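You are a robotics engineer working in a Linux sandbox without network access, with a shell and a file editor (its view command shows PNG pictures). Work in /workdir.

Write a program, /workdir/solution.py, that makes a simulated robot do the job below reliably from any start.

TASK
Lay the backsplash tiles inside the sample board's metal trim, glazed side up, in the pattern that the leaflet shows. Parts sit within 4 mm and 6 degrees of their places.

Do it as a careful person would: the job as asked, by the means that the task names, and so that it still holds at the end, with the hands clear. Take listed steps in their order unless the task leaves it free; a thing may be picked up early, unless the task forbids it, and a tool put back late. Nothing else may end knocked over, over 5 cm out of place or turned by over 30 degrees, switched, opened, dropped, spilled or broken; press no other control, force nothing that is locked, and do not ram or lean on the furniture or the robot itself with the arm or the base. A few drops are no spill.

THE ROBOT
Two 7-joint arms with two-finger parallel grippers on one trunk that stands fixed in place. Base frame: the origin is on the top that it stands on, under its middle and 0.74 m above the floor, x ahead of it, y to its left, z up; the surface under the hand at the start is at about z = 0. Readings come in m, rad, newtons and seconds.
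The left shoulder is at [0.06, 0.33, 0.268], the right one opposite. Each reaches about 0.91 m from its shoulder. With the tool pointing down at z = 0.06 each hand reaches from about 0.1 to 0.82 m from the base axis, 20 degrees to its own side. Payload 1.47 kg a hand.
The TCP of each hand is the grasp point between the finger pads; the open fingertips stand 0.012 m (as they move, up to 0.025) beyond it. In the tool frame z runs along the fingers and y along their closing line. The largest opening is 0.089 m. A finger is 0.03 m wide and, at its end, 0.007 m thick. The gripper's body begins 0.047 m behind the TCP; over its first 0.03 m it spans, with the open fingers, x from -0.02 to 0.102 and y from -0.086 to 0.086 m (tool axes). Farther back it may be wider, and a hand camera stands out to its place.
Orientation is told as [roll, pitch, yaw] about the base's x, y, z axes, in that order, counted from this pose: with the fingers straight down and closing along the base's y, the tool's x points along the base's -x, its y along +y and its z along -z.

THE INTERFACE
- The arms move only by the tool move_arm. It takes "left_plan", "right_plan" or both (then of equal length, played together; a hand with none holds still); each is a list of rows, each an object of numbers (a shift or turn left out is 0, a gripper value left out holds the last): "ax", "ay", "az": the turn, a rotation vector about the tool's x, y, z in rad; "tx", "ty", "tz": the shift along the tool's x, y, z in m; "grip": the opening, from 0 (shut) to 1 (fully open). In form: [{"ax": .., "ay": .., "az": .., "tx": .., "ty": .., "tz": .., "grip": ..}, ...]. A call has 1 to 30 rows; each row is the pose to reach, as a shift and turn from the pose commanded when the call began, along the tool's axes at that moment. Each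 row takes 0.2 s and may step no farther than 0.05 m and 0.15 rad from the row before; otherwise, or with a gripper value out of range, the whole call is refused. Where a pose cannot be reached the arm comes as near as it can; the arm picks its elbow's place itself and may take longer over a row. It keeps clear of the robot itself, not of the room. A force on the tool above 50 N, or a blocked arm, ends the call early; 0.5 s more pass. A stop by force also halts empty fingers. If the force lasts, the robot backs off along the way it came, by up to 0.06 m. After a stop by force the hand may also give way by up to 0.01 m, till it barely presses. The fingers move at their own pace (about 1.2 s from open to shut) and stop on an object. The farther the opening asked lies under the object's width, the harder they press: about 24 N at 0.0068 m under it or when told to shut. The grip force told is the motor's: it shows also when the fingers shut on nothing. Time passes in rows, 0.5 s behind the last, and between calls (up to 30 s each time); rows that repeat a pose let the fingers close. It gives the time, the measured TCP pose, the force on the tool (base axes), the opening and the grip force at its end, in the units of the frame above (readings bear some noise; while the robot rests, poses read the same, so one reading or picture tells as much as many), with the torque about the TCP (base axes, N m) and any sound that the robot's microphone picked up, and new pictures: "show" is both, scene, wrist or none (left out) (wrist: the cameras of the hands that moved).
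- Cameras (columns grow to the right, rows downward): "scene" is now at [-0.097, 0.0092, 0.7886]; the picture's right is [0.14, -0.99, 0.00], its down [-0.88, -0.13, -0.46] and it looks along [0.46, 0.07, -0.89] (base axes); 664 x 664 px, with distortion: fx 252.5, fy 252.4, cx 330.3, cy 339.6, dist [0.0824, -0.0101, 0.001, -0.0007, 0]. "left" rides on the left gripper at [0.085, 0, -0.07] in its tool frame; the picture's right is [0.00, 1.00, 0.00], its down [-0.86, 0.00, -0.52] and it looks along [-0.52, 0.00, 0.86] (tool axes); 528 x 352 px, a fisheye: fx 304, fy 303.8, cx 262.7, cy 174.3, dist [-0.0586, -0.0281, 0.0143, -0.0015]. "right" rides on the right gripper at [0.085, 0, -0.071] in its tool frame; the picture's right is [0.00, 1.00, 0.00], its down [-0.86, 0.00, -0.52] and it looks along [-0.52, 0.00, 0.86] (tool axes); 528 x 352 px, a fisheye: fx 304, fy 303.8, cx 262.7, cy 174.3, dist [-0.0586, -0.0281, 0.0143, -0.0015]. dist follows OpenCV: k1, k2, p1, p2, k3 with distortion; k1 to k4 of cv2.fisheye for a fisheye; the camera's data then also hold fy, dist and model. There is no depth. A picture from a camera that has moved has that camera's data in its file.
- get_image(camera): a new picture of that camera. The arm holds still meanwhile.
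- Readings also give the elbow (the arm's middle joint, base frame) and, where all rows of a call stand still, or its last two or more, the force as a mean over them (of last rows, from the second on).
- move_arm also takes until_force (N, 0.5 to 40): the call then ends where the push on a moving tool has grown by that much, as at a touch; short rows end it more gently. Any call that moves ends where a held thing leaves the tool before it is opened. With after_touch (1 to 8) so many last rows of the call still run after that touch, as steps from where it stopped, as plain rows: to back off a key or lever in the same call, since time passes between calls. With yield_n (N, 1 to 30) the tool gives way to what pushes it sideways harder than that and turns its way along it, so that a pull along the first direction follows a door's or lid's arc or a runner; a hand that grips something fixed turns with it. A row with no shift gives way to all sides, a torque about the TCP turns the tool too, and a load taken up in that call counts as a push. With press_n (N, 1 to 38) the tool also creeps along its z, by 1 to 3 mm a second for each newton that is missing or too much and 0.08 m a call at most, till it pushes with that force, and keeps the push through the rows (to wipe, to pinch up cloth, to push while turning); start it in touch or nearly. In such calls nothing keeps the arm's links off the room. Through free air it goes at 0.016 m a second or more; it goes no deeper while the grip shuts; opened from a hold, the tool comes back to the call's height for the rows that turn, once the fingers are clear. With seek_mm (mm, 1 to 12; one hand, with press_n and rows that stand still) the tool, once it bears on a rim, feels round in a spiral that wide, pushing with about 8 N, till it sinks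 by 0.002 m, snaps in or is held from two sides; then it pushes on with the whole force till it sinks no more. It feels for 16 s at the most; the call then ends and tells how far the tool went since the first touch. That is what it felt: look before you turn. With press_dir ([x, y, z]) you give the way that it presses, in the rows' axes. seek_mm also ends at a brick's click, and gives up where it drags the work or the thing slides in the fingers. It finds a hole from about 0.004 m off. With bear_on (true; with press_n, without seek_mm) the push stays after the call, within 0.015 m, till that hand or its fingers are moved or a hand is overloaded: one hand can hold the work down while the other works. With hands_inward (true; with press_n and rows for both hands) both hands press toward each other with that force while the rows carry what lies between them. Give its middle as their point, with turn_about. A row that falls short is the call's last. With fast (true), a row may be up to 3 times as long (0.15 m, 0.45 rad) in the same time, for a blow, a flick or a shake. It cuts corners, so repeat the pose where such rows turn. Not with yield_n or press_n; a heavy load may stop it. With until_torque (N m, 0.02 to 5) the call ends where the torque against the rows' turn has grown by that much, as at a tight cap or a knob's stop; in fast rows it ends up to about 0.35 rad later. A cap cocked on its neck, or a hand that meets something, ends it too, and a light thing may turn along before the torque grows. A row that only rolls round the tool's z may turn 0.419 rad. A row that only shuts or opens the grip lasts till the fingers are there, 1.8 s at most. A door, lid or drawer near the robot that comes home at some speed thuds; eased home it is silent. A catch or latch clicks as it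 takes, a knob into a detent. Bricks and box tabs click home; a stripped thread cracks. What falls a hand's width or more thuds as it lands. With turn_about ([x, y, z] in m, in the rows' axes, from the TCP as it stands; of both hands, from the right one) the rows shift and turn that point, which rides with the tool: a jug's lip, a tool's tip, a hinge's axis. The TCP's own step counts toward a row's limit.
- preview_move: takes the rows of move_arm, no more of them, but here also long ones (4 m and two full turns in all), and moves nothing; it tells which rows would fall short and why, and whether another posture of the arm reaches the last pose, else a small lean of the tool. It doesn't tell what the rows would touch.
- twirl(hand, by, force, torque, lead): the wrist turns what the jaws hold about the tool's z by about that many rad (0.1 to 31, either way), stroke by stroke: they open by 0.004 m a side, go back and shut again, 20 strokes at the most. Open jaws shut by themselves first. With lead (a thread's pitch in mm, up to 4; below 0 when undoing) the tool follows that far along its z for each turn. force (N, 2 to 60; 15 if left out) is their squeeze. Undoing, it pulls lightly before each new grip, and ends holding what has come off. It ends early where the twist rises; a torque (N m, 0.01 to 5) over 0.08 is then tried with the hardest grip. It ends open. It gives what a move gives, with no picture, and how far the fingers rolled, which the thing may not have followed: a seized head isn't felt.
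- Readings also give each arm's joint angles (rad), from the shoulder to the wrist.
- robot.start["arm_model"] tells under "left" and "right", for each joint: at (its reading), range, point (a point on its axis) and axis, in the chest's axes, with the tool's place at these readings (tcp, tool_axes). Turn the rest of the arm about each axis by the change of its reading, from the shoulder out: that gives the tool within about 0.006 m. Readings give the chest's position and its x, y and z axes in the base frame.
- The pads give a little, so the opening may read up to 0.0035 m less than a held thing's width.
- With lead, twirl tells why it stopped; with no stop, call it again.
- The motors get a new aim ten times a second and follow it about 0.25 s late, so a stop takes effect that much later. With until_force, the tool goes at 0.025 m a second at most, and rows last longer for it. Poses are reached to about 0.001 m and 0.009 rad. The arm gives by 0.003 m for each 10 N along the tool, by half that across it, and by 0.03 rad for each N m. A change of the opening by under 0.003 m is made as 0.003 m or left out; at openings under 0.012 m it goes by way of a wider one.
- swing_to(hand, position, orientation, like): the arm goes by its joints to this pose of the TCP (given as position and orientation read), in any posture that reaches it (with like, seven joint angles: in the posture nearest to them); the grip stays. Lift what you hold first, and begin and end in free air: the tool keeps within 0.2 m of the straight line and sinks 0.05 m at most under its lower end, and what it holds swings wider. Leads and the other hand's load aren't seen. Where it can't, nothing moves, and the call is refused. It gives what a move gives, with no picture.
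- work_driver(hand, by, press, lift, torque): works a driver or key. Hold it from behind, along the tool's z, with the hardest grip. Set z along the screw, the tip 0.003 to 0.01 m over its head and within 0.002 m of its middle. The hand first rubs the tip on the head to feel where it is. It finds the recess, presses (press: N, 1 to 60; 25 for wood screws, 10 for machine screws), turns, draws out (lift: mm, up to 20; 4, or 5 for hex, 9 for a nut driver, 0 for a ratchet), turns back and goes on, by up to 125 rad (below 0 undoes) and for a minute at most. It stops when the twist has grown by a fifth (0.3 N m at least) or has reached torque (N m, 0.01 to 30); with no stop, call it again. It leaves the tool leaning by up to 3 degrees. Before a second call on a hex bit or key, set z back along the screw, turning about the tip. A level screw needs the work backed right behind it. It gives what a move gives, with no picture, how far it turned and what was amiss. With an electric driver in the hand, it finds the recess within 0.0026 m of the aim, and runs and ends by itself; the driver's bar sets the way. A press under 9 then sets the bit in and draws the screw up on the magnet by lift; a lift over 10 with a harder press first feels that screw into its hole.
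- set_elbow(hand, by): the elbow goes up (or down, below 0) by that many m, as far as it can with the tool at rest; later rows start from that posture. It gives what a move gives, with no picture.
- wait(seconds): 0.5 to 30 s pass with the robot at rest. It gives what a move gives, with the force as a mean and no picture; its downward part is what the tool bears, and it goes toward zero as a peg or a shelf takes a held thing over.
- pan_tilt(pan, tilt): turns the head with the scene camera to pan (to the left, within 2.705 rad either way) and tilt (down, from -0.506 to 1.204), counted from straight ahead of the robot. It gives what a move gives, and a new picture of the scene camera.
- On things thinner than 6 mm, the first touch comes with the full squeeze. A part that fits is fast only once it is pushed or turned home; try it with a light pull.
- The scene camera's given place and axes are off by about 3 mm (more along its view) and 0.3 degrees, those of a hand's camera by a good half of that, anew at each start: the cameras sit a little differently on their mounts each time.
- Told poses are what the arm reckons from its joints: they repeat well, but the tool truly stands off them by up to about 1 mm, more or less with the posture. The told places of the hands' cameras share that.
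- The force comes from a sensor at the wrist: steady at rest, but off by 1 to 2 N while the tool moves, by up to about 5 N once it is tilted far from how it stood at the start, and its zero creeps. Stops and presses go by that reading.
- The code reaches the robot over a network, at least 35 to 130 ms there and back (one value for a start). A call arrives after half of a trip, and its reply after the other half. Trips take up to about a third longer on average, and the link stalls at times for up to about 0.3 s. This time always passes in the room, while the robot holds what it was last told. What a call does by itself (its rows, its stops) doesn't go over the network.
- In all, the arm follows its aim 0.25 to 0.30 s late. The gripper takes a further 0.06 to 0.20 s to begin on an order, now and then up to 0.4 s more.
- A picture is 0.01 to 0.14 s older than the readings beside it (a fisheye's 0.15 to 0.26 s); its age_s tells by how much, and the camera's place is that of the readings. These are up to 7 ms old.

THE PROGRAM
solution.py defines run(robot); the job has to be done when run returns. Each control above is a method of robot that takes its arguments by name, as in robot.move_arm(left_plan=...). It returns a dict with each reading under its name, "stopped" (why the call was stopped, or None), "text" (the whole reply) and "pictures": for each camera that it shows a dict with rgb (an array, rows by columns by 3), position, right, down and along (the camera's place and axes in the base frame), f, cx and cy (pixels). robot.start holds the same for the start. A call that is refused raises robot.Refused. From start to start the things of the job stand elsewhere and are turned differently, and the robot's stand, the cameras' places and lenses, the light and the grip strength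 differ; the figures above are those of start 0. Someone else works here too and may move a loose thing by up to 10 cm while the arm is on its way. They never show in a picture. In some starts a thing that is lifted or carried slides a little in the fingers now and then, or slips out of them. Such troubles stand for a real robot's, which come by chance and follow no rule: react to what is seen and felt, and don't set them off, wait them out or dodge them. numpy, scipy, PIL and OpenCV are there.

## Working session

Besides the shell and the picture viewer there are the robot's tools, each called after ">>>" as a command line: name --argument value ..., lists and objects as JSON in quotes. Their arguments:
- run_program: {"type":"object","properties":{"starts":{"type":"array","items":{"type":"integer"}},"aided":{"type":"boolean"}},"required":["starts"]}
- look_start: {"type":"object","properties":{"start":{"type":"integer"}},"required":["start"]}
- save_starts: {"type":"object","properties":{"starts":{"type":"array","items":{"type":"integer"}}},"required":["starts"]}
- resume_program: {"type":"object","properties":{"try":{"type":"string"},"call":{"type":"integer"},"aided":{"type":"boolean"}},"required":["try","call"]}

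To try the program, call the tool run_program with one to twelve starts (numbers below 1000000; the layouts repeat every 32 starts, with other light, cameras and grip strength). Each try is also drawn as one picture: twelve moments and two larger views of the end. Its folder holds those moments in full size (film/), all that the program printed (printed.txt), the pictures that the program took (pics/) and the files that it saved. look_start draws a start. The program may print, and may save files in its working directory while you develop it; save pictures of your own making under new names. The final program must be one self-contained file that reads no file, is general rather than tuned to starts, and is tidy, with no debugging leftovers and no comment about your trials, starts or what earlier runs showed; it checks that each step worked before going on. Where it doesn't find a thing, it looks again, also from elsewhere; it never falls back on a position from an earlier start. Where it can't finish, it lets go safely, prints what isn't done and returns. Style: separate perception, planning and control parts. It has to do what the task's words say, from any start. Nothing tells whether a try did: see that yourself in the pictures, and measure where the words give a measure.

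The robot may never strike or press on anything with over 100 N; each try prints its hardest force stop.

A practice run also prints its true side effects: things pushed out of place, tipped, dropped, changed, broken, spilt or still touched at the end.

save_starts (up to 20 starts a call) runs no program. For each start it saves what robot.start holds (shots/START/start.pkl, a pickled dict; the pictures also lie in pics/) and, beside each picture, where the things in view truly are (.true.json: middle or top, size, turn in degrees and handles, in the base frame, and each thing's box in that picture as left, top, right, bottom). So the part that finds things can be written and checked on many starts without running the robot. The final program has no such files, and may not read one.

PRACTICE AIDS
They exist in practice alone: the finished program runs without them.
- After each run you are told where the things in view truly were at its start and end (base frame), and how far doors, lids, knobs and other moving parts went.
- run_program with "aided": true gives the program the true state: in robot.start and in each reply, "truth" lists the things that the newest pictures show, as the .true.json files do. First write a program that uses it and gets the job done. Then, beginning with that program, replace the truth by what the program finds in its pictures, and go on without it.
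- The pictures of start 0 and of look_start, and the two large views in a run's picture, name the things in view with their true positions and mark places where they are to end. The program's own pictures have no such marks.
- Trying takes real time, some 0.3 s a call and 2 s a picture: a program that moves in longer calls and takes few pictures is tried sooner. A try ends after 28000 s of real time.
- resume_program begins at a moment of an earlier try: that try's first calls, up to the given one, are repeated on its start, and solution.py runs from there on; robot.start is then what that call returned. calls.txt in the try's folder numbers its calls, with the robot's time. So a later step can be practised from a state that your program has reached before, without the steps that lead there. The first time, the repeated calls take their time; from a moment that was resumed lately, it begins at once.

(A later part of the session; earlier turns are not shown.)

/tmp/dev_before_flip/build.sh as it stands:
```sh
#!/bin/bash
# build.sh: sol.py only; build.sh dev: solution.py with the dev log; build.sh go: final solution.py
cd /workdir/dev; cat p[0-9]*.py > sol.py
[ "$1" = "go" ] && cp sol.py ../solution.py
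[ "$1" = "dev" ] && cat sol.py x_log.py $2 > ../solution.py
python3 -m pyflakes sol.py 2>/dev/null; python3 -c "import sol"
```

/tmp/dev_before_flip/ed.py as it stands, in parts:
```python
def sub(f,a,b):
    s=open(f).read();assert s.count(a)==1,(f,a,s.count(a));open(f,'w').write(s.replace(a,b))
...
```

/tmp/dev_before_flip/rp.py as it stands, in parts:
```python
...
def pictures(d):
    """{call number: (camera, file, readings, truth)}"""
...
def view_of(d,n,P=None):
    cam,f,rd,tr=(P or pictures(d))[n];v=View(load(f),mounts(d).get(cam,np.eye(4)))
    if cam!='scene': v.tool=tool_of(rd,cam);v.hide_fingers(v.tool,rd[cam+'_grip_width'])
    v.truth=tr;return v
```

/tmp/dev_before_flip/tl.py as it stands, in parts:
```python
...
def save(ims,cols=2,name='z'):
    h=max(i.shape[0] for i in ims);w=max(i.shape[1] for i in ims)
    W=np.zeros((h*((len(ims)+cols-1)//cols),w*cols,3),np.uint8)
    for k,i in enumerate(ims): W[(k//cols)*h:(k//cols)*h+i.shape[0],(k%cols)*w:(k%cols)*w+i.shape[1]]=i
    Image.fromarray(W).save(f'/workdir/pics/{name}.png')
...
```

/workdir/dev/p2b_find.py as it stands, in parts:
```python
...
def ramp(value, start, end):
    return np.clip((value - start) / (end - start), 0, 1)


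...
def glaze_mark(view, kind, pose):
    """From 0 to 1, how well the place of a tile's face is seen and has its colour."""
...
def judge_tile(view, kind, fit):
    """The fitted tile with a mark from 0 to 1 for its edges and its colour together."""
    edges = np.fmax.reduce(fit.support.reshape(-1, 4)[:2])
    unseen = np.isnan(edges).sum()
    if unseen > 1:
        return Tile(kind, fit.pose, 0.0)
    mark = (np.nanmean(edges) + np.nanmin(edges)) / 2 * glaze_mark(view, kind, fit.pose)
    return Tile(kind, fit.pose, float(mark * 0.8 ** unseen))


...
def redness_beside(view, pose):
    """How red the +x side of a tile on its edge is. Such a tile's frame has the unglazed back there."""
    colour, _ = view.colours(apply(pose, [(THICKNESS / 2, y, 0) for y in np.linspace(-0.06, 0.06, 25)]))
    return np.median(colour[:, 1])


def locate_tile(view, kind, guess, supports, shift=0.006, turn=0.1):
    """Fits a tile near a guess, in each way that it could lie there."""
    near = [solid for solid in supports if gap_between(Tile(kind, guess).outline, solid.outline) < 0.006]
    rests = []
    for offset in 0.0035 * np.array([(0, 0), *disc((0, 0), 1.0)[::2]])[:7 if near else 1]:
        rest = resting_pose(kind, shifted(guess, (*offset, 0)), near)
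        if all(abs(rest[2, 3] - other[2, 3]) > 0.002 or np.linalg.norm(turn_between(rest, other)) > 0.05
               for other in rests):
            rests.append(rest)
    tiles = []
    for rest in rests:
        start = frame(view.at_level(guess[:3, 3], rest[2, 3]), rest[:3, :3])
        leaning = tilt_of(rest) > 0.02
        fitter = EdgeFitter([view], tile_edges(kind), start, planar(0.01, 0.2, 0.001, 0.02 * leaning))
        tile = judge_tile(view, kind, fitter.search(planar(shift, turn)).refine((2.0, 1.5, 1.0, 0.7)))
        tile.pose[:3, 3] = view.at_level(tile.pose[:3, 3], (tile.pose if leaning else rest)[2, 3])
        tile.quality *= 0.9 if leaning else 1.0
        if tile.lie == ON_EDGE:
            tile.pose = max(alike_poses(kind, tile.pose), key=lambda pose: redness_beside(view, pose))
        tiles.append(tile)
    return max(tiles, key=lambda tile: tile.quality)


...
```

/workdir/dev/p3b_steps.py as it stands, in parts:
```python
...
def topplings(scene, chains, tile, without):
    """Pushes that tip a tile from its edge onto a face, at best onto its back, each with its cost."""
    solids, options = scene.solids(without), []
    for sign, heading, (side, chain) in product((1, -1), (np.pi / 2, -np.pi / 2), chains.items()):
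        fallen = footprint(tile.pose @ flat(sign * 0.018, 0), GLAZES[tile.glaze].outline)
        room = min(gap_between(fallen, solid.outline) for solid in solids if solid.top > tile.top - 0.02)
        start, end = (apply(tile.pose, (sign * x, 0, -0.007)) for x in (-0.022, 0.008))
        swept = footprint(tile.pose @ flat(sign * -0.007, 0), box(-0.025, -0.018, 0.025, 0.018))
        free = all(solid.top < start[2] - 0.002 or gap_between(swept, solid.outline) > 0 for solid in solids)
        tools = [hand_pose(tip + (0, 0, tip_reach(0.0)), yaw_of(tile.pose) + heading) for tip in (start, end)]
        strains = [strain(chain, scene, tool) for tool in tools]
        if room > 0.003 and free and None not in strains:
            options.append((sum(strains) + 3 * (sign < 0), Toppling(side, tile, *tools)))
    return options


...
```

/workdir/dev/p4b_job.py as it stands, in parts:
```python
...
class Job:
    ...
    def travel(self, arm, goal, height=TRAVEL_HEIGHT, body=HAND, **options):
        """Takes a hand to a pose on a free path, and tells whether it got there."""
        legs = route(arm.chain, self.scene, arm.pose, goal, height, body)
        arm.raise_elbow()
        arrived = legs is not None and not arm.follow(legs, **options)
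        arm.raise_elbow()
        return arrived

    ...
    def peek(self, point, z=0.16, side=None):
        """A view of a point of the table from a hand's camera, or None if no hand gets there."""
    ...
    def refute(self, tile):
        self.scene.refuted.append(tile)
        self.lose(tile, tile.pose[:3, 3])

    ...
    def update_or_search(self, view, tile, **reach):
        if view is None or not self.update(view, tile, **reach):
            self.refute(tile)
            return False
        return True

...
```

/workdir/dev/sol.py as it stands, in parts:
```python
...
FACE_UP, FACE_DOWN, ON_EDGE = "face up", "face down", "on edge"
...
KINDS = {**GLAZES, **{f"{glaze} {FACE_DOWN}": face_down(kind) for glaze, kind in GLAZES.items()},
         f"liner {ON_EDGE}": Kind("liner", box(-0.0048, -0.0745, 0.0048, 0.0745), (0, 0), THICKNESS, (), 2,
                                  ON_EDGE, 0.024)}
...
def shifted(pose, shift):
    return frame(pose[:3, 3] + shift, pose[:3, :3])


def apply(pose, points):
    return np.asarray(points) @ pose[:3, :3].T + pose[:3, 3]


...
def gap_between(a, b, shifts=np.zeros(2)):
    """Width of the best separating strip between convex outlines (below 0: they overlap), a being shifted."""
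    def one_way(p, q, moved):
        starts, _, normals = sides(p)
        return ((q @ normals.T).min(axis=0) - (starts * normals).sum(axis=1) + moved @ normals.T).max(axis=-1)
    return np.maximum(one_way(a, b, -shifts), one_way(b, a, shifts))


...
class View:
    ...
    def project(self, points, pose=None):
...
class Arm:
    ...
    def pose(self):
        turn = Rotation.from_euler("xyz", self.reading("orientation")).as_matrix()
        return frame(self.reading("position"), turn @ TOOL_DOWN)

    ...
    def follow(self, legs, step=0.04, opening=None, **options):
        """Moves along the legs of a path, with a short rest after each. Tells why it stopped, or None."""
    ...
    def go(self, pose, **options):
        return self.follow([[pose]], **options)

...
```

```bash
cd /workdir/dev; sed -n 300,545p p4b_job.py; cat x_log.py; cat t20.py
```

```text
                break
            over = shifted(tool, (0, 0, THICKNESS - lift + 0.003))
            if not arm.go(over, step=0.005, until_force=3):
                arm.settle(over)
                arm.go(tool, step=0.002, until_force=2.5)
                if arm.pose[2, 3] < tool[2, 3] + 0.0016:
                    return held, True
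                blocked.append(inverse(self.scene.board) @ arm.pose @ held)
            arm.go(shifted(arm.pose, (0, 0, 0.012)), step=0.006)
        return held, False

    def seat(self, arm, tile, held, slot):
        """Slides the held tile to its place within the slot, lets go, and feels and looks how it lies."""
        width = KINDS[tile.kind].width
        measured = self.measure_hold(arm, tile, held, slot) if self.is_holding(arm, tile) else None
        held = held if measured is None else measured
        place = nearest_alike(tile.kind, self.scene.board @ seat_pose(slot), arm.pose @ held)
        arm.settle(release_pose(place, held, width))
        tile.pose = levelled(arm.pose @ held, LAID_TOP)
        arm.grip(width + 0.008)
        touch = hand_pose((*arm.pose[:2, 3], LAID_TOP + tip_reach(0.0)), heading_and_lean(arm.pose)[0])
        arm.go(shifted(touch, (0, 0, 0.013)))
        arm.grip(0.0)
        lies_flat = self.feel(arm, touch) and arm.touches_laid_face
        arm.follow([[raised(touch, 0.125)]], step=0.025, opening=FULL_OPENING)
        self.take_stock(self.look(arm), tile, slot if lies_flat else None)

    def feel(self, arm, touch):
        """Lowers the shut fingertips, and tells whether they met something."""
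        return bool(arm.go(shifted(touch, (0, 0, -0.007)), step=0.003, until_force=2.5))

    def carry(self, arm, step):
        tile = step.tile
        held = self.pick(arm, tile, step.grasp)
        if held is None:
            return
        if step.slot is None:
            self.put_away(arm, tile, held, [step.target])
            return
        source, inserted = tile.pose, False
        if self.bring(arm, tile, held, step.target @ inverse(held)):
            held, inserted = self.insert(arm, tile, held, step.slot)
        if inserted:
            self.seat(arm, tile, held, step.slot)
            return
        still_held = self.is_holding(arm, tile)
        self.put_away(arm, tile, held, [source] if abs(source[2, 3] - THICKNESS) < 0.002 else [])
        if still_held:
            self.check_board()

    def put_away(self, arm, tile, held, places=()):
        """Sets the held tile on one of these places, or on any free one. If it has slipped out, it is looked for."""
        if self.is_holding(arm, tile):
            place = next((place for place in [*places, *free_places(self.scene, tile, arm.pose)]
                          if strain(arm.chain, self.scene, place @ inverse(held)) is not None),
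                         levelled(arm.pose @ held, THICKNESS))
            self.bring(arm, tile, held, place @ inverse(held))
            if self.is_holding(arm, tile):
                self.set_down(arm, tile, held, place)
                return
        near = (arm.pose @ held)[:3, 3]
        arm.go(raised(arm.pose, TRAVEL_HEIGHT))
        self.lose(tile, near)

    def turn_over(self, arm, step):
        """Passes a tile that lies face down to the other hand, which sets it down glazed side up."""
        tile = step.tile
        held = self.pick(arm, tile, step.grasp)
        if held is None:
            return
        offer = offer_pose(self.scene, arm.chain, held)
        if self.bring(arm, tile, held, upright(offer)):
            other = next(other for other in self.arms.values() if other is not arm)
            if not arm.go(offer) and self.take_over(other, arm, tile, held):
                held = inverse(other.pose) @ arm.pose @ held @ TO_OTHER_FACE
                tile.kind, tile.holds = tile.glaze, []
                self.back_out(arm)
                arm, self.at_work = other, other.name
            arm.go(upright(arm.pose))
        self.put_away(arm, tile, held)

    def take_over(self, taker, giver, tile, held):
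        """Grips the tile that the other hand holds out, and tells whether that worked."""
        grip = giver.pose @ counter_grip(tile.kind, held)
        ready = grip @ flat(0, 0, -MEETING_DISTANCE)
        if self.travel(taker, upright(ready), opening=KINDS[tile.kind].width + 0.02):
            if not (taker.follow([[ready], [grip @ flat(0, 0, -0.025)]]) or taker.go(grip, step=0.005, until_force=5)):
                taker.settle(grip, 0.0007, 2)
                taker.grip(0.0)
                if self.is_holding(taker, tile):
                    return True
            self.back_out(taker)
        return False

    def back_out(self, arm):
        """Opens a level hand, draws it away from the other one and parks it."""
        arm.grip(min(FULL_OPENING, arm.opening + 0.02))
        away = arm.pose @ flat(0, 0, -MEETING_DISTANCE)
        arm.follow([[away], [upright(away)]], step=0.02)
        self.park(arm)

    def topple(self, arm, step):
        """Tips a tile that stands on its edge over with the shut fingertips, and looks how it lies then."""
        if self.travel(arm, shifted(step.touch, (0, 0, 0.02)), opening=0.0):
            arm.follow([[step.touch], [step.end]], step=0.005, until_force=4)
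            arm.go(shifted(arm.pose, (0, 0, 0.035)), step=0.015)
        self.refute(step.tile)

    def drag(self, arm, step):
        """Slides a tile with the shut fingertips pressed on its face."""
        tile, planned = step.tile, step.tile.pose
        tile.drags += 1
        view = self.peek(planned[:3, 3], 0.14, arm.name) if step.slot is None else None
        if view and not self.update_or_search(view, tile):
            return
        touch = shifted(step.touch, (tile.pose - planned)[:3, 3])
        if not self.travel(arm, raised(touch, touch[2, 3] + 0.025), opening=0.0):
            return
        if not self.feel(arm, touch):
            arm.go(shifted(arm.pose, (0, 0, 0.035)), step=0.015)
            self.refute(tile)
            return
        goal = shifted(step.end, (touch - step.touch)[:3, 3])
        arm.rub(goal)
        if step.slot is not None and not arm.touches_laid_face:
            arm.feel_round()
        tile.pose = shifted(tile.pose, (*(step.shift + (arm.pose - goal)[:2, 3]), 0))
        lies_flat = arm.touches_laid_face
        arm.go(shifted(arm.pose, (0, 0, 0.035)), step=0.015)
        self.take_stock(self.peek(tile.pose[:3, 3], 0.14, arm.name), tile, step.slot if lies_flat else None)

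    # Checking laid tiles

    def take_stock(self, view, tile, slot):
        """Looks at a tile that was let go. With a slot, it was felt to lie flat there and counts as laid."""
        if slot is None or view is None:
            self.update_or_search(view, tile, shift=0.012, turn=0.3)
            return
        self.scene.loose.remove(tile)
        self.scene.laid[slot] = levelled(inverse(self.scene.board) @ tile.pose, LAID_TOP)
        self.update_board(view, PATTERN[slot][1:3])
        for other, pose in self.scene.laid.items():
            if other != slot and distance(pose, self.scene.laid[slot]) < 0.1:
                self.confirm(view, other, 0.0015)
        self.check_tile(view, slot)

    def confirm(self, view, slot, shift):
        """Measures a laid tile anew. Tells whether it is in its place, or None if it isn't seen."""
        pose = refit_laid(view, self.scene, slot, shift)
        if pose is not None and is_in_place(slot, pose):
            self.scene.laid[slot] = blend(self.scene.laid[slot], pose, 0.7)
        return None if pose is None else is_in_place(slot, pose)

    def feels_laid(self, tile):
        step = self.first_feasible(cheapest(touches(self.scene, self.chains, tile, np.zeros(2)), 9))
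        if step is None:
            return False
        arm = self.arms[step.side]
        over = raised(step.touch, step.touch[2, 3] + 0.025)
        lies_flat = self.travel(arm, over, opening=0.0) and self.feel(arm, step.touch) and arm.touches_laid_face
        arm.go(raised(arm.pose, over[2, 3]))
        return lies_flat

    def check_tile(self, view, slot):
        """A laid tile that isn't in its place, by this view, a second one or touch, counts as loose again."""
        if self.confirm(view, slot, 0.003):
            return
        verdict = self.confirm(self.view_of_board(PATTERN[slot][1:3], 0.14), slot, 0.006)
        tile = Tile(PATTERN[slot].kind, self.scene.board @ self.scene.laid[slot])
        if not (self.feels_laid(tile) if verdict is None else verdict):
            del self.scene.laid[slot]
            self.scene.loose.append(tile)
            self.update_or_search(self.peek(tile.pose[:3, 3], 0.14), tile)

    def check_board(self):
        for x, slots in ((-0.07, range(6)), (0.07, range(6, len(PATTERN)))):
            if x < 0 or any(slot in self.scene.laid for slot in slots):
                view = self.view_of_board((x, 0.0))
                for slot in self.scene.laid.keys() & slots:
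                    self.check_tile(view, slot)

    # The job as a whole

    def first_feasible(self, steps):
        """The first of these steps that its arm can go through, with that arm made ready."""
        for step in steps:
            arm = self.use(step.side)
            legs = whole_path(arm.chain, self.scene, arm.pose, step)
            if legs and arm.can_follow(legs, 0.0 if isinstance(step, (Drag, Toppling)) else step.grasp.opening):
                return step
        return None

    def fill(self, slot):
        glaze = PATTERN[slot].kind
        actions = {Carry: self.carry, Drag: self.drag, Toppling: self.topple, Turnover: self.turn_over}
        for _ in range(self.STEPS_PER_SLOT):
            if slot in self.scene.laid:
                return
            if not any(tile.glaze == glaze for tile in self.scene.loose) and not self.search(glaze):
                raise CannotFinish(f"no {glaze} tile was found")
            step = self.first_feasible(next_steps(self.scene, self.chains, slot, self.at_work))
            if step is None:
                self.scene.loose = []
                self.note_tiles(self.overview())
            else:
                actions[type(step)](self.arms[step.side], step)
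        if slot not in self.scene.laid:
            raise CannotFinish(f"the {glaze} tile of step {slot + 1} couldn't be laid")

    def do(self):
        self.survey()
        for _ in range(4):
            for slot in range(len(PATTERN)):
                self.fill(slot)
            self.check_board()
            if len(self.scene.laid) == len(PATTERN):
                return
        raise CannotFinish("the tiles didn't stay in their places")

    def withdraw(self):
        """Sets down whatever a hand still holds, and parks both arms."""
        for arm in self.arms.values():
            if arm.opening > 0.01 and arm.reading("grasp_force") > 5:
                arm.go(shifted(arm.pose, (0, 0, 0.03 - arm.pose[2, 3])), step=0.005, until_force=3)
                arm.grip(arm.opening + 0.01)
            self.park(arm)


def run(robot):
    job = Job(robot)
    try:
        job.do()
        print("All tiles are laid.")
    except (CannotFinish, robot.Refused) as trouble:
        laid = job.scene.laid if job.scene else {}
        left = ", ".join(f"{index + 1} ({slot.kind})" for index, slot in enumerate(PATTERN) if index not in laid)
        print(f"Not done: {trouble}. Tiles not laid: {left or 'none'}.")
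    try:
        job.withdraw()
    except robot.Refused as trouble:
        print(f"Not done: the arms couldn't be parked: {trouble}")


# ---- development log (not part of the final program)
import json as _json, time as _time, traceback as _tb
_LOG, _TXT = [], []
def _d(p): return 'None' if p is None else '(%.1f %.1f %.1f | %.2f t%.1f)'%(*(p[:3,3]*1000),np.degrees(yaw_of(p)),np.degrees(tilt_of(p)))
def _f(p): return 'None' if p is None else str((p[:3,3]*1000).round(1))+str(np.degrees(Rotation.from_matrix(p[:3,:3]).as_rotvec()).round(1))
def _say(*a): _TXT.append(' '.join(map(str,a)))
def _fmt(x):
    if isinstance(x,Tile): return f'{x.kind}{_d(x.pose)}q{x.quality:.2f}'
    if isinstance(x,np.ndarray): return _d(x) if x.shape==(4,4) else str(x.round(4))
    if isinstance(x,Arm): return x.name
    if isinstance(x,Carry): return f'Carry {x.side} {_fmt(x.tile)} hold{_d(x.grasp.hold)} o{x.grasp.opening:.3f} c{x.grasp.cost:.2f} to{_d(x.target)} slot {x.slot}'
    if isinstance(x,Toppling): return f'Toppling {x.side} {_fmt(x.tile)} from{_d(x.touch)} to{_d(x.end)}'
    if isinstance(x,Turnover): return f'Turnover {x.side} {_fmt(x.tile)} hold{_d(x.grasp.hold)}'
    if isinstance(x,Drag): return f'Drag {x.side} {_fmt(x.tile)} touch{_d(x.touch)} by {x.shift.round(4)}'
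    if isinstance(x,Fit): return f'Fit{_d(x.pose)} mount {_f(x.mount)} q{x.quality:.2f}'
    if isinstance(x,(View,Scene)): return '.'
    if isinstance(x,(list,tuple)): return '['+', '.join(map(_fmt,x))+']' if not (x and isinstance(x[0],Solid)) else '.'
    return str(x)
_depth=[0]
def _trace(owner,name,args=True):
    f=owner[name] if isinstance(owner,dict) else getattr(owner,name)
    def g(*a,**k):
        shown=' '.join(_fmt(x) for x in a if not isinstance(x,Job)) if args else ''
        if not isinstance(owner,dict): _say(' '*_depth[0]+name,shown)
        _depth[0]+=1
        try: r=f(*a,**k)
        finally: _depth[0]-=1
        if isinstance(owner,dict): _say(' '*_depth[0]+name,shown,'->',_fmt(r))
        elif r is not None: _say(' '*_depth[0]+'->',_fmt(r))
        return r
    if isinstance(owner,dict): owner[name]=g
    else: setattr(owner,name,g)
for _n in 'fill carry drag pick insert seat set_down put_away turn_over topple take_over review refute lose search peek check_board move_board calibrate feels_laid'.split(): _trace(Job,_n)
for _n in 'calibrate_hand find_board find_leaflet find_table choose_tiles refit_board'.split(): _trace(globals(),_n,False)
for _n in ('refit_held',): _trace(globals(),_n)
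_ep=entry_pose
def entry_pose(sc,slot,bl):
    r=_ep(sc,slot,bl);_say(' '*_depth[0]+'entry',((r-slot_pose(PATTERN[slot]))[:2,3]*1000).round(1),'after',[((b-slot_pose(PATTERN[slot]))[:3,3]*1000).round(1) for b in bl[-1:]]);return r
_rl=refit_laid
def _o(slot,p): return 'None' if p is None else '%.1f,%.1f,%.1f'%(*((p-slot_pose(PATTERN[slot]))[:2,3]*1000),np.degrees(wrap(yaw_of(p)-PATTERN[slot].yaw,np.pi/2)))
def refit_laid(v,sc,slot,sh):
    r=_rl(v,sc,slot,sh);_say(' '*_depth[0]+('laid' if sh>0.002 else 'neighbour'),slot,_o(slot,sc.laid[slot]),'->',_o(slot,r));return r
_update=Job.update
def _upd(self,view,tile,*a,**k):
    b=tile.pose; f=locate_tile(view,tile.kind,tile.pose,self.scene.supports(tile),*(a or (k.get('shift',0.009),k.get('turn',0.12))))
    if f.quality>LEAST_QUALITY: tile.pose=f.pose
    _say(' '*_depth[0]+'update',tile.kind,_d(b),'->',_fmt(f),'on board',_d(inverse(self.scene.board)@f.pose) if outside_by(footprint(self.scene.board,TRIM_INSIDE),f.pose[:2,3])<0 else '');return f.quality>LEAST_QUALITY
Job.update=_upd
_settle=Arm.settle
def _st(self,pose,*a,**k):
    n=len(_LOG);e=inverse(pose)@self.pose;_settle(self,pose,*a,**k);_say(' '*_depth[0]+'settle',len(_LOG)-n,_f(e),'->',_f(inverse(pose)@self.pose))
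Arm.settle=_st
_call=Link.call
def _lcall(self,name,**k):
    _q=self.readings.get(k.get('hand','')+'_joint angles');_t=self.readings['time_s']
    try: r=_call(self,name,**k)
    except self.robot.Refused as e:
        _LOG.append({'name':name,'refused':str(e)});_say(' '*_depth[0]+f'#{len(_LOG)} REFUSED',name,e);raise
    _LOG.append({'name':name,'args':k,'reply':{a:b for a,b in r.items() if a not in('pictures',)}})
    if name=='preview_move' and 'every row is in reach' not in r['text']: _say(' '*_depth[0]+f'#{len(_LOG)} preview:',r['text'][:300])
    if name in('set_elbow','swing_to'): _say(' '*_depth[0]+f'#{len(_LOG)}',name,k['hand'],_q,'->',r[k['hand']+'_joint angles'],'%.1fs'%(r['time_s']-_t),r['text'][:60].replace('\n',' '))
    if name=='get_image': _say(' '*_depth[0]+f'#{len(_LOG)} picture',k['camera'],'t',self.readings['time_s'])
    if r.get('stopped') or 'press_n' in k or 'sound' in str(r.keys()):
        h='left' if 'left_plan' in k else 'right'
        _say(' '*_depth[0]+f'#{len(_LOG)} stop:',r.get('stopped'),r.get(h+'_position'),'F',r.get(h+'_wrist_force'),'T',r.get(h+'_wrist_torque'),'w',r.get(h+'_grip_width'),[ (a,b) for a,b in r.items() if 'sound' in a])
    return r
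Link.call=_lcall
_run=run
def run(robot):
    np.set_printoptions(suppress=True,linewidth=200)
    try: _run(robot)
    except Exception: print(_tb.format_exc()[-900:])
    finally:
        open('trace.txt','w').write('\n'.join(_TXT)+'\n');_json.dump(_LOG,open('log.json','w'),default=lambda o:np.asarray(o).tolist())
        import pickle as _p; _p.dump(robot.start,open('start.pkl','wb'))
    c=lambda w:sum(l.strip().startswith(w) for l in _TXT)
    print({w:c(w) for w in('carry','drag','turn_over','topple','set_down','lose','review','check_board','feels_laid')},'blocked',sum('after [a' in l for l in _TXT),'stops',sum('stop:' in l for l in _TXT))
from sc import *
import sol
J=sol.judge_tile;last={}
def jt(v,k,fit):
    t=J(v,k,fit);t.info=(fit.support.reshape(-1,4)[:2].round(2).tolist(),round(glaze_mark(v,k,fit.pose),2));return t
sol.judge_tile=jt
cases=[('r17/4',(63,66,71,79,86),(.270,.151)),('r17/12',(59,62,67,76,78,80),(.48,-.116)),('r16/0',(119,122,129,134),(.12,-.0847)),('r16/2',(111,114,121,125),(.149,-.0067)),('r17/14',None,(.42,-.043)),('r17/0',None,(.3,-.115))]
for d,ns,xy in cases:
    d='../keep/'+d;P=pictures(d)
    ns=ns or [int(l.split()[0][1:]) for l in open(d+'/trace.txt').read().split('edge grip')[1].split('Toppling')[0].splitlines() if ' picture ' in l]
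    sc=scene_of(d,ns[0]);sc.loose=[t for t in sc.loose if t.glaze!='liner']
    for n in ns:
        v=wooded(d,n,P);v.hide_leaflet(sc.leaflet)
        c=spot_tiles(v,['liner on edge'],area(v,sc),sc,True);c.sort(key=lambda t:-t.quality)
        good=[t for t in c if distance(t.pose,flat(*xy))<0.02];bad=[t for t in c if t not in good]
        print(d[8:],n,P[n][0],'TRUE',[(round(t.quality,2),t.info) for t in good[:1]],'FALSE',[(round(t.quality,2),(t.pose[:3,3]*1000).round().tolist()) for t in bad[:2] if t.quality>.25])
```

```bash
cd /workdir/dev; cat sc.py rp.py tl.py x_flip.py; time python3 t20.py
```

```text
"""scene of a run at a call number, parsed from the trace"""
from rp import *
def P4(m): x,y,z,a=map(float,m); return flat(x/1000,y/1000,z/1000,np.radians(a))
PAT=r'\(([-\d.]+) ([-\d.]+) ([-\d.]+) \| ([-\d.]+) t[\d.]+\)'
def scene_of(d,n):
    board=leaf=None;loose=None;laid={};cur=None
    for l in open(d+'/trace.txt'):
        s=l.strip();m=re.match(r'#(\d+)',s)
        if m and int(m[1])>=n: break
        if s.startswith(('refit_board','calibrate_hand')) and re.search(PAT,s): board=levelled(P4(re.search(PAT,s).groups()),0)
        if s.startswith('find_leaflet') and re.search(PAT,s): leaf=P4(re.search(PAT,s).groups())
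        if s.startswith('choose_tiles'): loose=(loose or [])+[Tile(m[0].strip(),P4(m[1:])) for m in re.findall(r'([a-z ]+)'+PAT,s.split('->')[1])]
        if s.startswith(('seat','lose')):
            m=re.search(r'(green|yellow|liner|white|flower)[a-z ]*'+PAT,s);t=min((t for t in loose if t.glaze==m[1]),key=lambda t:distance(t.pose,P4(m.groups()[1:])),default=None)
            if t: loose.remove(t)
            if s.startswith('seat'): k=int(s.split()[-1]);laid[k]=slot_pose(PATTERN[k])
    return Scene(board,leaf,box(-.06,-.62,.78,.62),[np.array([.06,.33]),np.array([.06,-.33])],loose,laid)
def wooded(d,n,P):
    v=view_of(d,n,P);first=min(k for k in P if P[k][0]==P[n][0]);w=view_of(d,first,P);v.wood=wood_colour(w);return v
def area(v,sc):
    reach = 0.1 + v.origin[2] * (0.85 if v.fisheye else 2.0)
    middle = (v.origin + v.pose[:3, 2] * v.origin[2] * 0.7)[:2]
    return box(*np.maximum(middle - reach, sc.table[0]),*np.minimum(middle + reach, sc.table[2]))
from tl import *
import re
def pictures(d):
    """{call number: (camera, file, readings, truth)}"""
    L=json.load(open(d+'/log.json'));fs=sorted(f for f in glob.glob(d+'/pics/*.png') if '/000_' not in f)
    rd=dict(pickle.load(open(d+'/start.pkl','rb')));out={};k=0
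    for i,c in enumerate(L,1):
        r=c.get('reply',{})
        if 'left_position' in r or 'right_position' in r: rd={**rd,**r}
        if c['name'] in('get_image','pan_tilt') and 'reply' in c:
            out[i]=(c['args'].get('camera','scene'),fs[k],rd,r.get('truth'));k+=1
    return out
def mounts(d):
    M={};side=None
    for l in open(d+'/trace.txt'):
        if l.startswith('calibrate '): side=l.split()[1]
        m=re.search(r'calibrate_hand.*mount \[(.*?)\]\[(.*?)\]',l)
        if m: M[side]=frame(np.array(m[1].split(),float)/1000,np.radians(np.array(m[2].split(),float)))
    return M
def tool_of(rd,s): return frame(rd[s+'_position'],Rotation.from_euler('xyz',rd[s+'_orientation']).as_matrix()@TOOL_DOWN)
def view_of(d,n,P=None):
    cam,f,rd,tr=(P or pictures(d))[n];v=View(load(f),mounts(d).get(cam,np.eye(4)))
    if cam!='scene': v.tool=tool_of(rd,cam);v.hide_fingers(v.tool,rd[cam+'_grip_width'])
    v.truth=tr;return v
from sol import *
import sol, glob, pickle, json
from cam import load
from truth import truth
from PIL import Image
np.set_printoptions(precision=2,suppress=True,linewidth=160)
CAM_IN_TOOL=frame((0.085,0,-0.0705),np.array([[0,1,0],[-0.856,0,-0.517],[-0.517,0,0.856]]).T)
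def wview(f,opening=0.0887,mount=np.eye(4)):
    v=View(load(f) if isinstance(f,str) else f,mount); v.tool=v.told@inverse(CAM_IN_TOOL); v.hide_fingers(v.tool,opening); return v
def draw(v,items,scale=2,mount=np.eye(4),mask=True):
    im=cv2.resize(v.rgb.astype(np.uint8),None,fx=scale,fy=scale,interpolation=cv2.INTER_CUBIC)
    if mask:
        cs,_=cv2.findContours(cv2.resize(v.hidden,None,fx=scale,fy=scale,interpolation=cv2.INTER_NEAREST),cv2.RETR_LIST,cv2.CHAIN_APPROX_NONE); cv2.drawContours(im,cs,-1,(0,90,255),1)
    for edges,pose in items:
        s=EdgeSamples(v,v.pose@mount,v.hidden,list(enumerate(edges)),pose,2)
        sc,_=s.match(np.zeros(len(s.points)),1.0)
        for p,q in zip(s.pixels,sc):
            x,y=np.round((p+0.5)*scale-0.5).astype(int); cv2.circle(im,(int(x),int(y)),1,(0,255,0) if q>0.4 else (255,0,0),-1)
    return im
def save(ims,cols=2,name='z'):
    h=max(i.shape[0] for i in ims);w=max(i.shape[1] for i in ims)
    W=np.zeros((h*((len(ims)+cols-1)//cols),w*cols,3),np.uint8)
    for k,i in enumerate(ims): W[(k//cols)*h:(k//cols)*h+i.shape[0],(k%cols)*w:(k%cols)*w+i.shape[1]]=i
    Image.fromarray(W).save(f'/workdir/pics/{name}.png')
def desc(p): return '(%.1f %.1f %.1f | %.2f tilt %.2f)'%(*(p[:3,3]*1000),np.degrees(yaw_of(p)),np.degrees(tilt_of(p)))
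def mdesc(m): return str(m[:3,3]*1000)+str(np.degrees(Rotation.from_matrix(m[:3,:3]).as_rotvec()))
def edge_res(views,edges,fit):
    R={}
    for v in views:
        s=EdgeSamples(v,v.pose@fit.mount,v.hidden,list(enumerate(edges)),fit.pose,4)
        if not len(s.points): continue
        sc,mi=s.match(np.zeros(len(s.points)),1.5)
        inw=np.array([edges[e].inward for e in s.edge])
        g=((v.project(apply(fit.pose,s.points+1e-3*inw),v.pose@fit.mount)-s.pixels)*s.normal).sum(1)
        for e in set(s.edge):
            k=(s.edge==e)&(sc>0.3)
            if k.sum()>3: R.setdefault(int(e),[]).append(round(float(np.median(mi[k]/g[k])),2))
    return dict(sorted(R.items()))

# ---- experiment: make tiles lie face down / on edge, then let the pipeline recover them
_te,_lk=tile_edges,likeness
for _g,_k in list(GLAZES.items()):
    _TEST={}
def tile_edges(kind): return _te(kind.split('#')[0])
def likeness(kind,c): return _lk(kind.split('#')[0],c)
def _recover(self,glaze):
    acts={Carry:self.carry,Drag:self.drag,Turnover:self.turn_over,Toppling:self.topple}
    for _ in range(5):
        odd=[t for t in self.scene.loose if t.lie!=FACE_UP]
        if not odd: break
        step=self.first_feasible(rightings(self.scene,self.chains,odd[0]))
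        if step is None: print('no step');break
        acts[type(step)](self.arms[step.side],step)
    print(glaze,'recovered:',self.missing()[glaze]==0 and all(t.lie==FACE_UP for t in self.scene.loose),self.link.readings['time_s'])
def _spoil(self,glaze):
    KINDS[glaze+'#']=GLAZES[glaze]._replace(grips=face_down(GLAZES[glaze]).grips,lie=FACE_DOWN,glaze=glaze)
    for t in [t for t in self.scene.loose if t.kind==glaze]:
        t.kind=glaze+'#'
        step=self.first_feasible(cheapest([(c,Turnover(s,t,g)) for c,s,g in takings(self.scene,self.chains,t,t)],4))
        if step:
            upd=Job.update_or_search
            def after(job,view,tile,**k):
                if tile.kind==glaze:
                    del KINDS[glaze+'#'];job.lose(tile,tile.pose[:3,3]);return False
                return upd(job,view,tile,**k)
            Job.update_or_search=after
            self.turn_over(self.arms[step.side],step);Job.update_or_search=upd;break
        t.kind=glaze
    KINDS.pop(glaze+'#',None)
    for t in self.scene.loose: t.kind=t.kind.split('#')[0]
    print(glaze,'spoilt:',[_fmt(t) for t in self.scene.loose if t.lie!=FACE_UP],self.link.readings['time_s'])
def _edge(self):
    for t in [t for t in self.scene.loose if t.kind=='liner']:
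        ways=[w for w in takings(self.scene,self.chains,t,t) if abs(w[2].hold[1,3])>0.025 and inverse(w[2].hold)[0,3]<0]
        step=self.first_feasible(cheapest([(c,Turnover(s,t,g)) for c,s,g in ways],4))
        if step: break
    else: print('no edge step');return
    a=self.arms[step.side];b=next(o for o in self.arms.values() if o is not a)
    held=self.pick(a,t,step.grasp)
    if held is None: return
    s=a.chain.side;up=hand_pose((0.36,0.02*s,0.15),-s*np.pi/2)
    if not self.bring(a,t,held,up): self.put_away(a,t,held);return
    a.go(up@TO_LEVEL);a.go(up@TO_LEVEL@flat(0,0,0,-s*np.pi/2));a.settle(up@TO_LEVEL@flat(0,0,0,-s*np.pi/2))
    P=a.pose@held;c=apply(P,(0,0,-0.006));far=c-apply(a.pose,(0,0,held[2,3]+0.006));far/=np.linalg.norm(far)
    g=hand_pose(c+far*0.035+(0,0,0.012-0.012+0.025),np.arctan2(far[1],far[0]))
    self.travel(b,raised(g,0.26),0.26,opening=0.03);b.go(g,step=0.01);b.settle(g);b.grip(0.0);_say('edge grip',b.opening)
    hb=inverse(b.pose)@flat(*c[:2],c[2]+0.012,np.arctan2(far[1],far[0])+np.pi/2)
    a.grip(0.045);a.go(a.pose@flat(0,0,-0.15));a.go(a.pose@flat(0,0,0,s*np.pi/2));a.go(upright(a.pose));self.park(a);self.at_work=b.name
    t.kind='liner on edge'
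    place=next(p for p in free_places(self.scene,t,b.pose) if strain(b.chain,self.scene,p@inverse(hb)) is not None);place=shifted(place,(0,0,0.012))
    self.travel(b,raised(place@inverse(hb),0.1));b.go(place@inverse(hb),step=0.005,until_force=3);b.grip(0.03);b.go(raised(b.pose,0.13));self.look(b)
    self.overview()
    self.lose(t,place[:3,3]);print('edge:',_fmt(place),[_fmt(t) for t in self.scene.loose if t.lie!=FACE_UP])
def _do(self):
    self.survey()
    for g in WHAT:
        if g=='edge': _edge(self)
        else: _spoil(self,g)
        _recover(self,'liner' if g=='edge' else g)
Job.do=_do
WHAT=['edge','flower','yellow']
r17/4 63 left TRUE [(0.37, ([[0.43, 0.46, 0.21, 0.98], [0.28, nan, nan, nan]], 1.0))] FALSE [(0.32, [202.0, 266.0, 24.0]), (0.27, [385.0, 31.0, 44.0])]
r17/4 66 scene TRUE [(0.82, ([[0.86, 0.77, 0.46, 1.0], [nan, 0.38, 0.86, nan]], 1.0))] FALSE [(0.35, [177.0, 258.0, 24.0]), (0.29, [176.0, -21.0, 24.0])]
r17/4 71 left TRUE [(0.64, ([[0.88, 0.75, 0.52, 0.91], [nan, nan, nan, 0.05]], 1.0))] FALSE [(0.42, [192.0, 255.0, 24.0]), (0.38, [218.0, -37.0, 49.0])]
r17/4 79 left TRUE [(0.66, ([[0.9, 0.74, 0.54, 0.91], [nan, nan, nan, 0.07]], 1.0))] FALSE [(0.39, [218.0, -36.0, 48.0]), (0.38, [196.0, 252.0, 24.0])]
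r17/4 86 left TRUE [(0.64, ([[0.91, 0.73, 0.52, 0.9], [nan, nan, nan, 0.12]], 1.0))] FALSE [(0.46, [218.0, -38.0, 48.0]), (0.4, [192.0, 255.0, 24.0])]
r17/12 59 right TRUE [(0.51, ([[0.85, 0.95, 0.29, 0.81], [0.18, nan, nan, nan]], 1.0))] FALSE [(0.37, [322.0, -6.0, 44.0]), (0.3, [315.0, -71.0, 44.0])]
r17/12 62 scene TRUE [] FALSE [(0.4, [343.0, -439.0, 24.0]), (0.26, [110.0, 30.0, 24.0])]
r17/12 67 right TRUE [(0.23, ([[0.81, 0.78, 0.02, 0.1], [nan, nan, nan, 0.19]], 1.0))] FALSE [(0.71, [260.0, 138.0, 49.0]), (0.45, [324.0, 65.0, 44.0])]
r17/12 76 left TRUE [] FALSE [(0.32, [154.0, -44.0, 44.0]), (0.29, [156.0, 38.0, 44.0])]
r17/12 78 scene TRUE [] FALSE [(0.63, [341.0, -456.0, 24.0]), (0.25, [109.0, 19.0, 24.0])]
r17/12 80 right TRUE [] FALSE [(0.52, [-38.0, -51.0, 24.0]), (0.38, [475.0, -137.0, 24.0])]
r16/0 119 right TRUE [(0.34, ([[0.79, 0.96, 0.03, 0.83], [0.3, nan, nan, nan]], 1.0))] FALSE [(0.37, [142.0, 21.0, 49.0]), (0.33, [202.0, 91.0, 48.0])]
r16/0 122 scene TRUE [(0.79, ([[0.72, 0.92, 0.18, 0.98], [nan, 0.81, 0.86, nan]], 1.0))] FALSE [(0.74, [408.0, 45.0, 49.0]), (0.35, [-67.0, -329.0, 24.0])]
r16/0 129 right TRUE [(0.88, ([[0.94, 0.89, 0.92, 0.86], [nan, 0.05, nan, nan]], 1.0))] FALSE []
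r16/0 134 right TRUE [(0.89, ([[0.98, 0.88, 0.97, 0.85], [nan, 0.1, nan, nan]], 1.0))] FALSE []
r16/2 111 left TRUE [(0.79, ([[0.73, 0.83, 0.88, 0.95], [0.08, nan, nan, nan]], 1.0))] FALSE [(0.47, [304.0, -23.0, 49.0]), (0.25, [208.0, 46.0, 34.0])]
r16/2 114 scene TRUE [(0.81, ([[0.74, 0.51, 0.89, 0.96], [nan, 0.91, nan, nan]], 1.0))] FALSE [(0.37, [458.0, 557.0, 24.0]), (0.3, [759.0, 402.0, 24.0])]
r16/2 121 left TRUE [(0.76, ([[0.96, 0.67, 0.79, 0.94], [nan, nan, nan, 0.83]], 1.0))] FALSE [(0.37, [382.0, 22.0, 44.0])]
r16/2 125 left TRUE [(0.76, ([[0.97, 0.67, 0.82, 0.93], [nan, nan, 0.34, 0.13]], 1.0))] FALSE [(0.33, [386.0, 149.0, 44.0]), (0.3, [209.0, 8.0, 24.0])]
r17/14 56 right TRUE [(0.78, ([[0.71, 0.97, 0.85, 0.81], [0.73, nan, nan, nan]], 1.0))] FALSE [(0.35, [388.0, -34.0, 35.0])]
r17/14 59 scene TRUE [] FALSE [(0.6, [286.0, -406.0, 24.0]), (0.41, [97.0, -40.0, 24.0])]
r17/14 60 left TRUE [] FALSE [(0.52, [186.0, 204.0, 24.0]), (0.4, [232.0, 204.0, 24.0])]
r17/14 61 right TRUE [] FALSE [(0.35, [415.0, -72.0, 24.0])]
r17/14 64 right TRUE [(0.85, ([[0.9, 0.98, 0.8, 0.96], [nan, 0.04, nan, nan]], 1.0))] FALSE [(0.41, [303.0, 89.0, 44.0]), (0.34, [161.0, 100.0, 44.0])]
r17/0 59 right TRUE [(0.36, ([[0.75, 0.96, 0.08, 0.76], [0.13, nan, nan, nan]], 1.0))] FALSE [(0.34, [318.0, 92.0, 44.0]), (0.27, [270.0, 94.0, 44.0])]
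r17/0 62 scene TRUE [(0.84, ([[0.78, 0.94, 0.29, 0.98], [nan, 0.85, 0.87, nan]], 1.0))] FALSE [(0.74, [408.0, 45.0, 49.0]), (0.35, [-67.0, -329.0, 24.0])]
r17/0 63 left TRUE [] FALSE [(0.68, [425.0, 79.0, 53.0]), (0.38, [356.0, 143.0, 44.0])]
r17/0 64 right TRUE [(0.68, ([[0.96, 0.98, nan, 0.42], [0.94, nan, nan, 0.85]], 0.96))] FALSE [(0.53, [270.0, -383.0, 24.0]), (0.44, [300.0, -138.0, 24.0])]
r17/0 67 right TRUE [(0.88, ([[0.88, 0.89, 0.94, 0.87], [nan, 0.05, nan, nan]], 1.0))] FALSE [(0.4, [150.0, 42.0, 48.0]), (0.31, [206.0, 103.0, 48.0])]
real	0m18.294s
user	0m18.853s
sys	0m0.177s
```

```bash
cd /workdir/dev; cat > t21.py <<'E'
from sc import *
ims=[]
for d,ns,xy in [('r17/12',(59,62,67,76,78,80),(.48,-.116)),('r17/14',(59,60,61),(.42,-.043)),('r17/0',(59,62,63),(.3,-.115))]:
    d='../keep/'+d;P=pictures(d)
    for n in ns:
        v=view_of(d,n,P);c=v.project(np.array([*xy,0.02])).round().astype(int)
        h=40 if P[n][0]=='scene' else 110
        im=cv2.getRectSubPix(v.rgb.astype(np.uint8),(2*h,2*h),tuple(map(float,c)));im=cv2.resize(im,(330,330),interpolation=cv2.INTER_CUBIC)
        cv2.putText(im,f'{d[8:]} {n} {P[n][0]}',(4,14),0,0.5,(255,0,0));ims.append(im)
save(ims,4)
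E
python3 t21.py
```

```text
(no output)
```

View /workdir/pics/z.png

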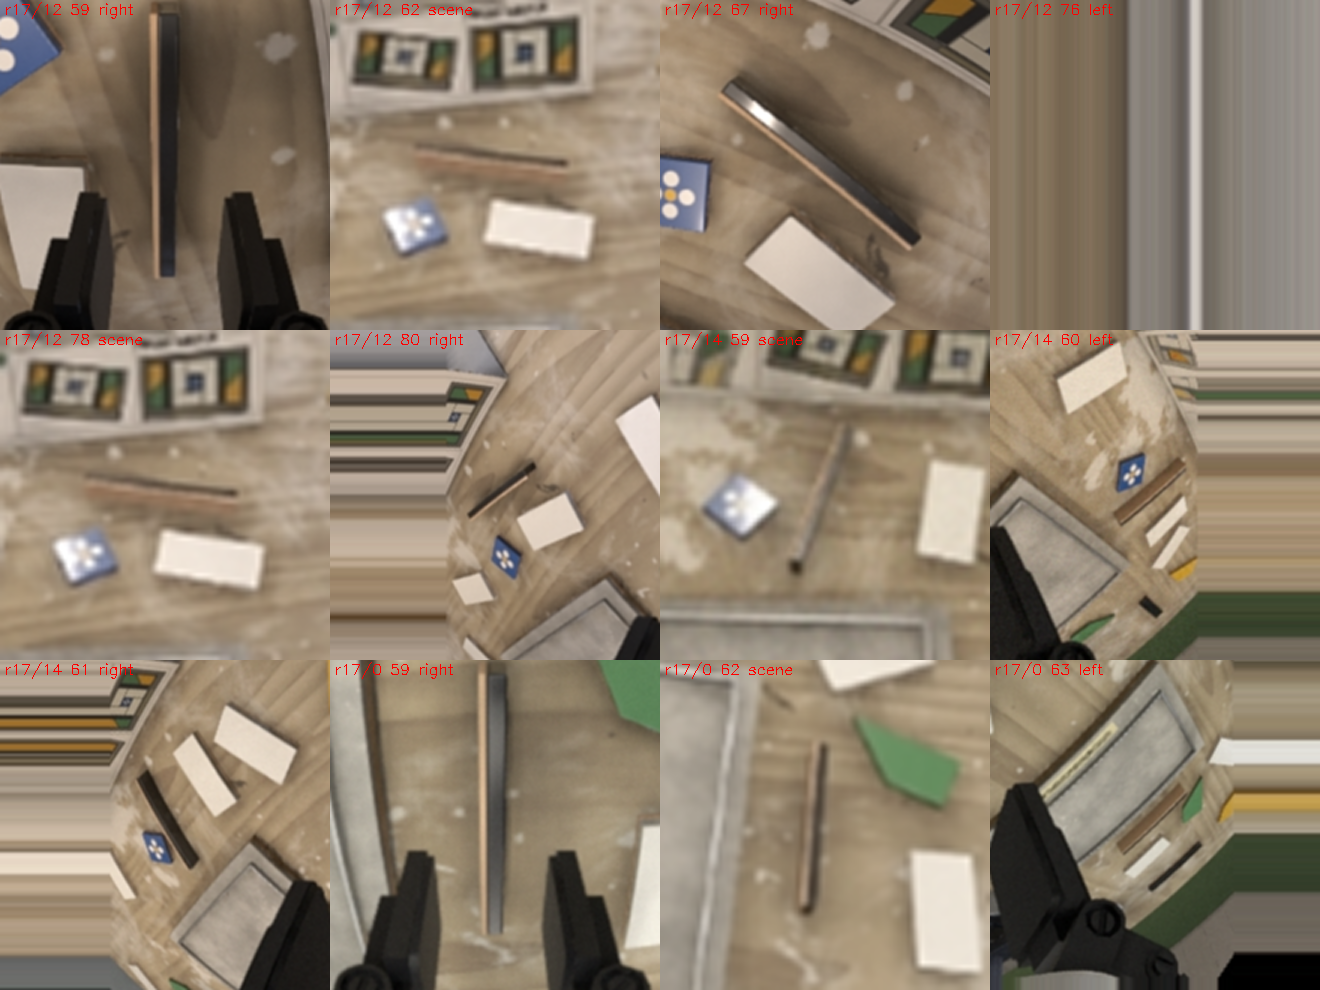

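```bash
cd /workdir/dev; cat ed.py; cat > e1.py <<'E'
from ed import *
sub('p2b_find.py','''    mark = (np.nanmean(edges) + np.nanmin(edges)) / 2 * glaze_mark(view, kind, fit.pose)
''','''    weakest = np.nanmean(edges) if KINDS[kind].lie == ON_EDGE else np.nanmin(edges)
    mark = (np.nanmean(edges) + weakest) / 2 * glaze_mark(view, kind, fit.pose)
''')
sub('p2b_find.py','''key=lambda pose: redness_beside(view, pose))
''','''key=lambda pose: redness_beside(view, pose))
            tile.quality *= ramp(redness_beside(view, tile.pose), 0.01, 0.035)
''')
sub('p3b_steps.py','''        room = min(gap_between(fallen, solid.outline) for solid in solids if solid.top > tile.top - 0.02)
        start, end = (apply(tile.pose, (sign * x, 0, -0.007)) for x in (-0.022, 0.008))
''','''        room = min((gap_between(fallen, solid.outline) for solid in solids if solid.top > tile.top - 0.02), default=1.0)
        start, end = (apply(tile.pose, (sign * x, 0, z)) for x, z in ((-0.022, -0.008), (0.008, -0.002)))
''')
sub('p4b_job.py','''[[step.touch], [step.end]], step=0.005, until_force=4)''','''[[step.touch], [step.end]], step=0.005, until_force=10)''')
E
python3 e1.py; ./build.sh; sed -i 's/FALSE.,\[(round(t.quality,2),/FALSE'"'"',[(round(t.quality,2),round(float(redness_beside(v,t.pose)),3),/; s/(round(t.quality,2),t.info)/(round(t.quality,2),round(float(redness_beside(v,t.pose)),3))/' t20.py; python3 t20.py
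```

```text
def sub(f,a,b):
    s=open(f).read();assert s.count(a)==1,(f,a,s.count(a));open(f,'w').write(s.replace(a,b))
def between(f,a,z,b):
    s=open(f).read();assert s.count(a)==1,(f,a,s.count(a));i=s.index(a);j=s.index(z,i) if z else len(s);open(f,'w').write(s[:i]+b+s[j:])
r17/4 63 left TRUE [(np.float32(0.52), 0.058)] FALSE [(np.float32(0.43), 0.135, [416.0, 42.0, 24.0]), (np.float32(0.42), 0.122, [374.0, 48.0, 24.0])]
r17/4 66 scene TRUE [(np.float32(0.5), 0.024)] FALSE [(np.float32(0.51), 0.044, [176.0, -21.0, 24.0])]
r17/4 71 left TRUE [(np.float32(0.76), 0.061)] FALSE [(np.float32(0.27), 0.026, [289.0, 57.0, 24.0])]
r17/4 79 left TRUE [(np.float32(0.77), 0.062)] FALSE []
r17/4 86 left TRUE [(np.float32(0.76), 0.062)] FALSE []
r17/12 59 right TRUE [(np.float32(0.72), 0.068)] FALSE [(np.float32(0.45), 0.076, [335.0, -81.0, 24.0]), (np.float32(0.28), 0.076, [341.0, -11.0, 24.0])]
r17/12 62 scene TRUE [] FALSE [(np.float32(0.46), 0.038, [110.0, 30.0, 24.0]), (np.float32(0.27), 0.019, [343.0, -439.0, 24.0])]
r17/12 67 right TRUE [(np.float32(0.23), 0.023)] FALSE [(np.float32(0.49), 0.083, [332.0, -91.0, 24.0])]
r17/12 76 left TRUE [] FALSE []
r17/12 78 scene TRUE [] FALSE [(np.float32(0.39), 0.031, [109.0, 19.0, 24.0])]
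r17/12 80 right TRUE [] FALSE [(np.float32(0.7), 0.034, [475.0, -137.0, 24.0])]
r16/0 119 right TRUE [(np.float32(0.65), 0.053)] FALSE []
r16/0 122 scene TRUE [(np.float32(0.57), 0.026)] FALSE []
r16/0 129 right TRUE [(np.float32(0.91), 0.056)] FALSE []
r16/0 134 right TRUE [(np.float32(0.92), 0.06)] FALSE []
r16/2 111 left TRUE [(np.float32(0.85), 0.06)] FALSE []
r16/2 114 scene TRUE [(np.float32(0.24), 0.017)] FALSE []
r16/2 121 left TRUE [(np.float32(0.84), 0.058)] FALSE []
r16/2 125 left TRUE [(np.float32(0.85), 0.064)] FALSE []
r17/14 56 right TRUE [(np.float32(0.84), 0.063)] FALSE [(np.float32(0.53), 0.06, [388.0, -34.0, 35.0])]
r17/14 59 scene TRUE [] FALSE []
r17/14 60 left TRUE [] FALSE [(np.float32(0.6), 0.09, [232.0, 204.0, 24.0]), (np.float32(0.57), 0.041, [186.0, 204.0, 24.0])]
r17/14 61 right TRUE [] FALSE [(np.float32(0.45), 0.028, [415.0, -72.0, 24.0])]
r17/14 64 right TRUE [(np.float32(0.91), 0.055)] FALSE [(np.float32(0.47), 0.075, [315.0, 107.0, 24.0]), (np.float32(0.39), 0.069, [322.0, -61.0, 24.0])]
r17/0 59 right TRUE [(np.float32(0.64), 0.052)] FALSE []
r17/0 62 scene TRUE [(np.float32(0.58), 0.026)] FALSE []
r17/0 63 left TRUE [] FALSE [(np.float32(0.51), 0.043, [376.0, 168.0, 24.0]), (np.float32(0.35), 0.046, [330.0, 169.0, 24.0])]
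r17/0 64 right TRUE [(np.float32(0.31), 0.021)] FALSE [(np.float32(0.51), 0.101, [370.0, -83.0, 24.0]), (np.float32(0.47), 0.03, [300.0, -138.0, 24.0])]
r17/0 67 right TRUE [(np.float32(0.89), 0.056)] FALSE []
```

```bash
cd /workdir/dev; cat > e2.py <<'E'
from ed import *
sub('p2b_find.py','''tile.quality *= ramp(redness_beside(view, tile.pose), 0.01, 0.035)''','''tile.quality *= 0.8 * ramp(redness_beside(view, tile.pose), 0.01, 0.035)''')
sub('p4b_job.py','''        if self.travel(arm, shifted(step.touch, (0, 0, 0.02)), opening=0.0):
            arm.follow([[step.touch], [step.end]], step=0.005, until_force=10)
            arm.go(shifted(arm.pose, (0, 0, 0.035)), step=0.015)
        self.refute(step.tile)
''','''        tile, planned = step.tile, step.tile.outline
        there = self.update_or_search(self.peek(tile.pose[:3, 3], 0.14, arm.name), tile)
        if not there or np.abs(tile.outline - planned).max() > 0.005:
            return
        if self.travel(arm, shifted(step.touch, (0, 0, 0.02)), opening=0.0):
            if not arm.go(step.touch, step=0.005, until_force=4):
                arm.go(step.end, step=0.005, until_force=10)
            arm.go(shifted(arm.pose, (0, 0, 0.035)), step=0.015)
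        self.refute(tile)
''')
sub('p4b_job.py','''    except (CannotFinish, robot.Refused) as trouble:
        laid''','''    except Exception as trouble:
        laid''')
sub('x_log.py','''_run=run
''','''_do0=Job.do
def _do1(self):
    try: _do0(self)
    except CannotFinish: raise
    except Exception: print(_tb.format_exc()[-900:]);raise
Job.do=_do1
_run=run
''')
E
python3 e2.py; ./build.sh dev
```

```text
(no output)
```

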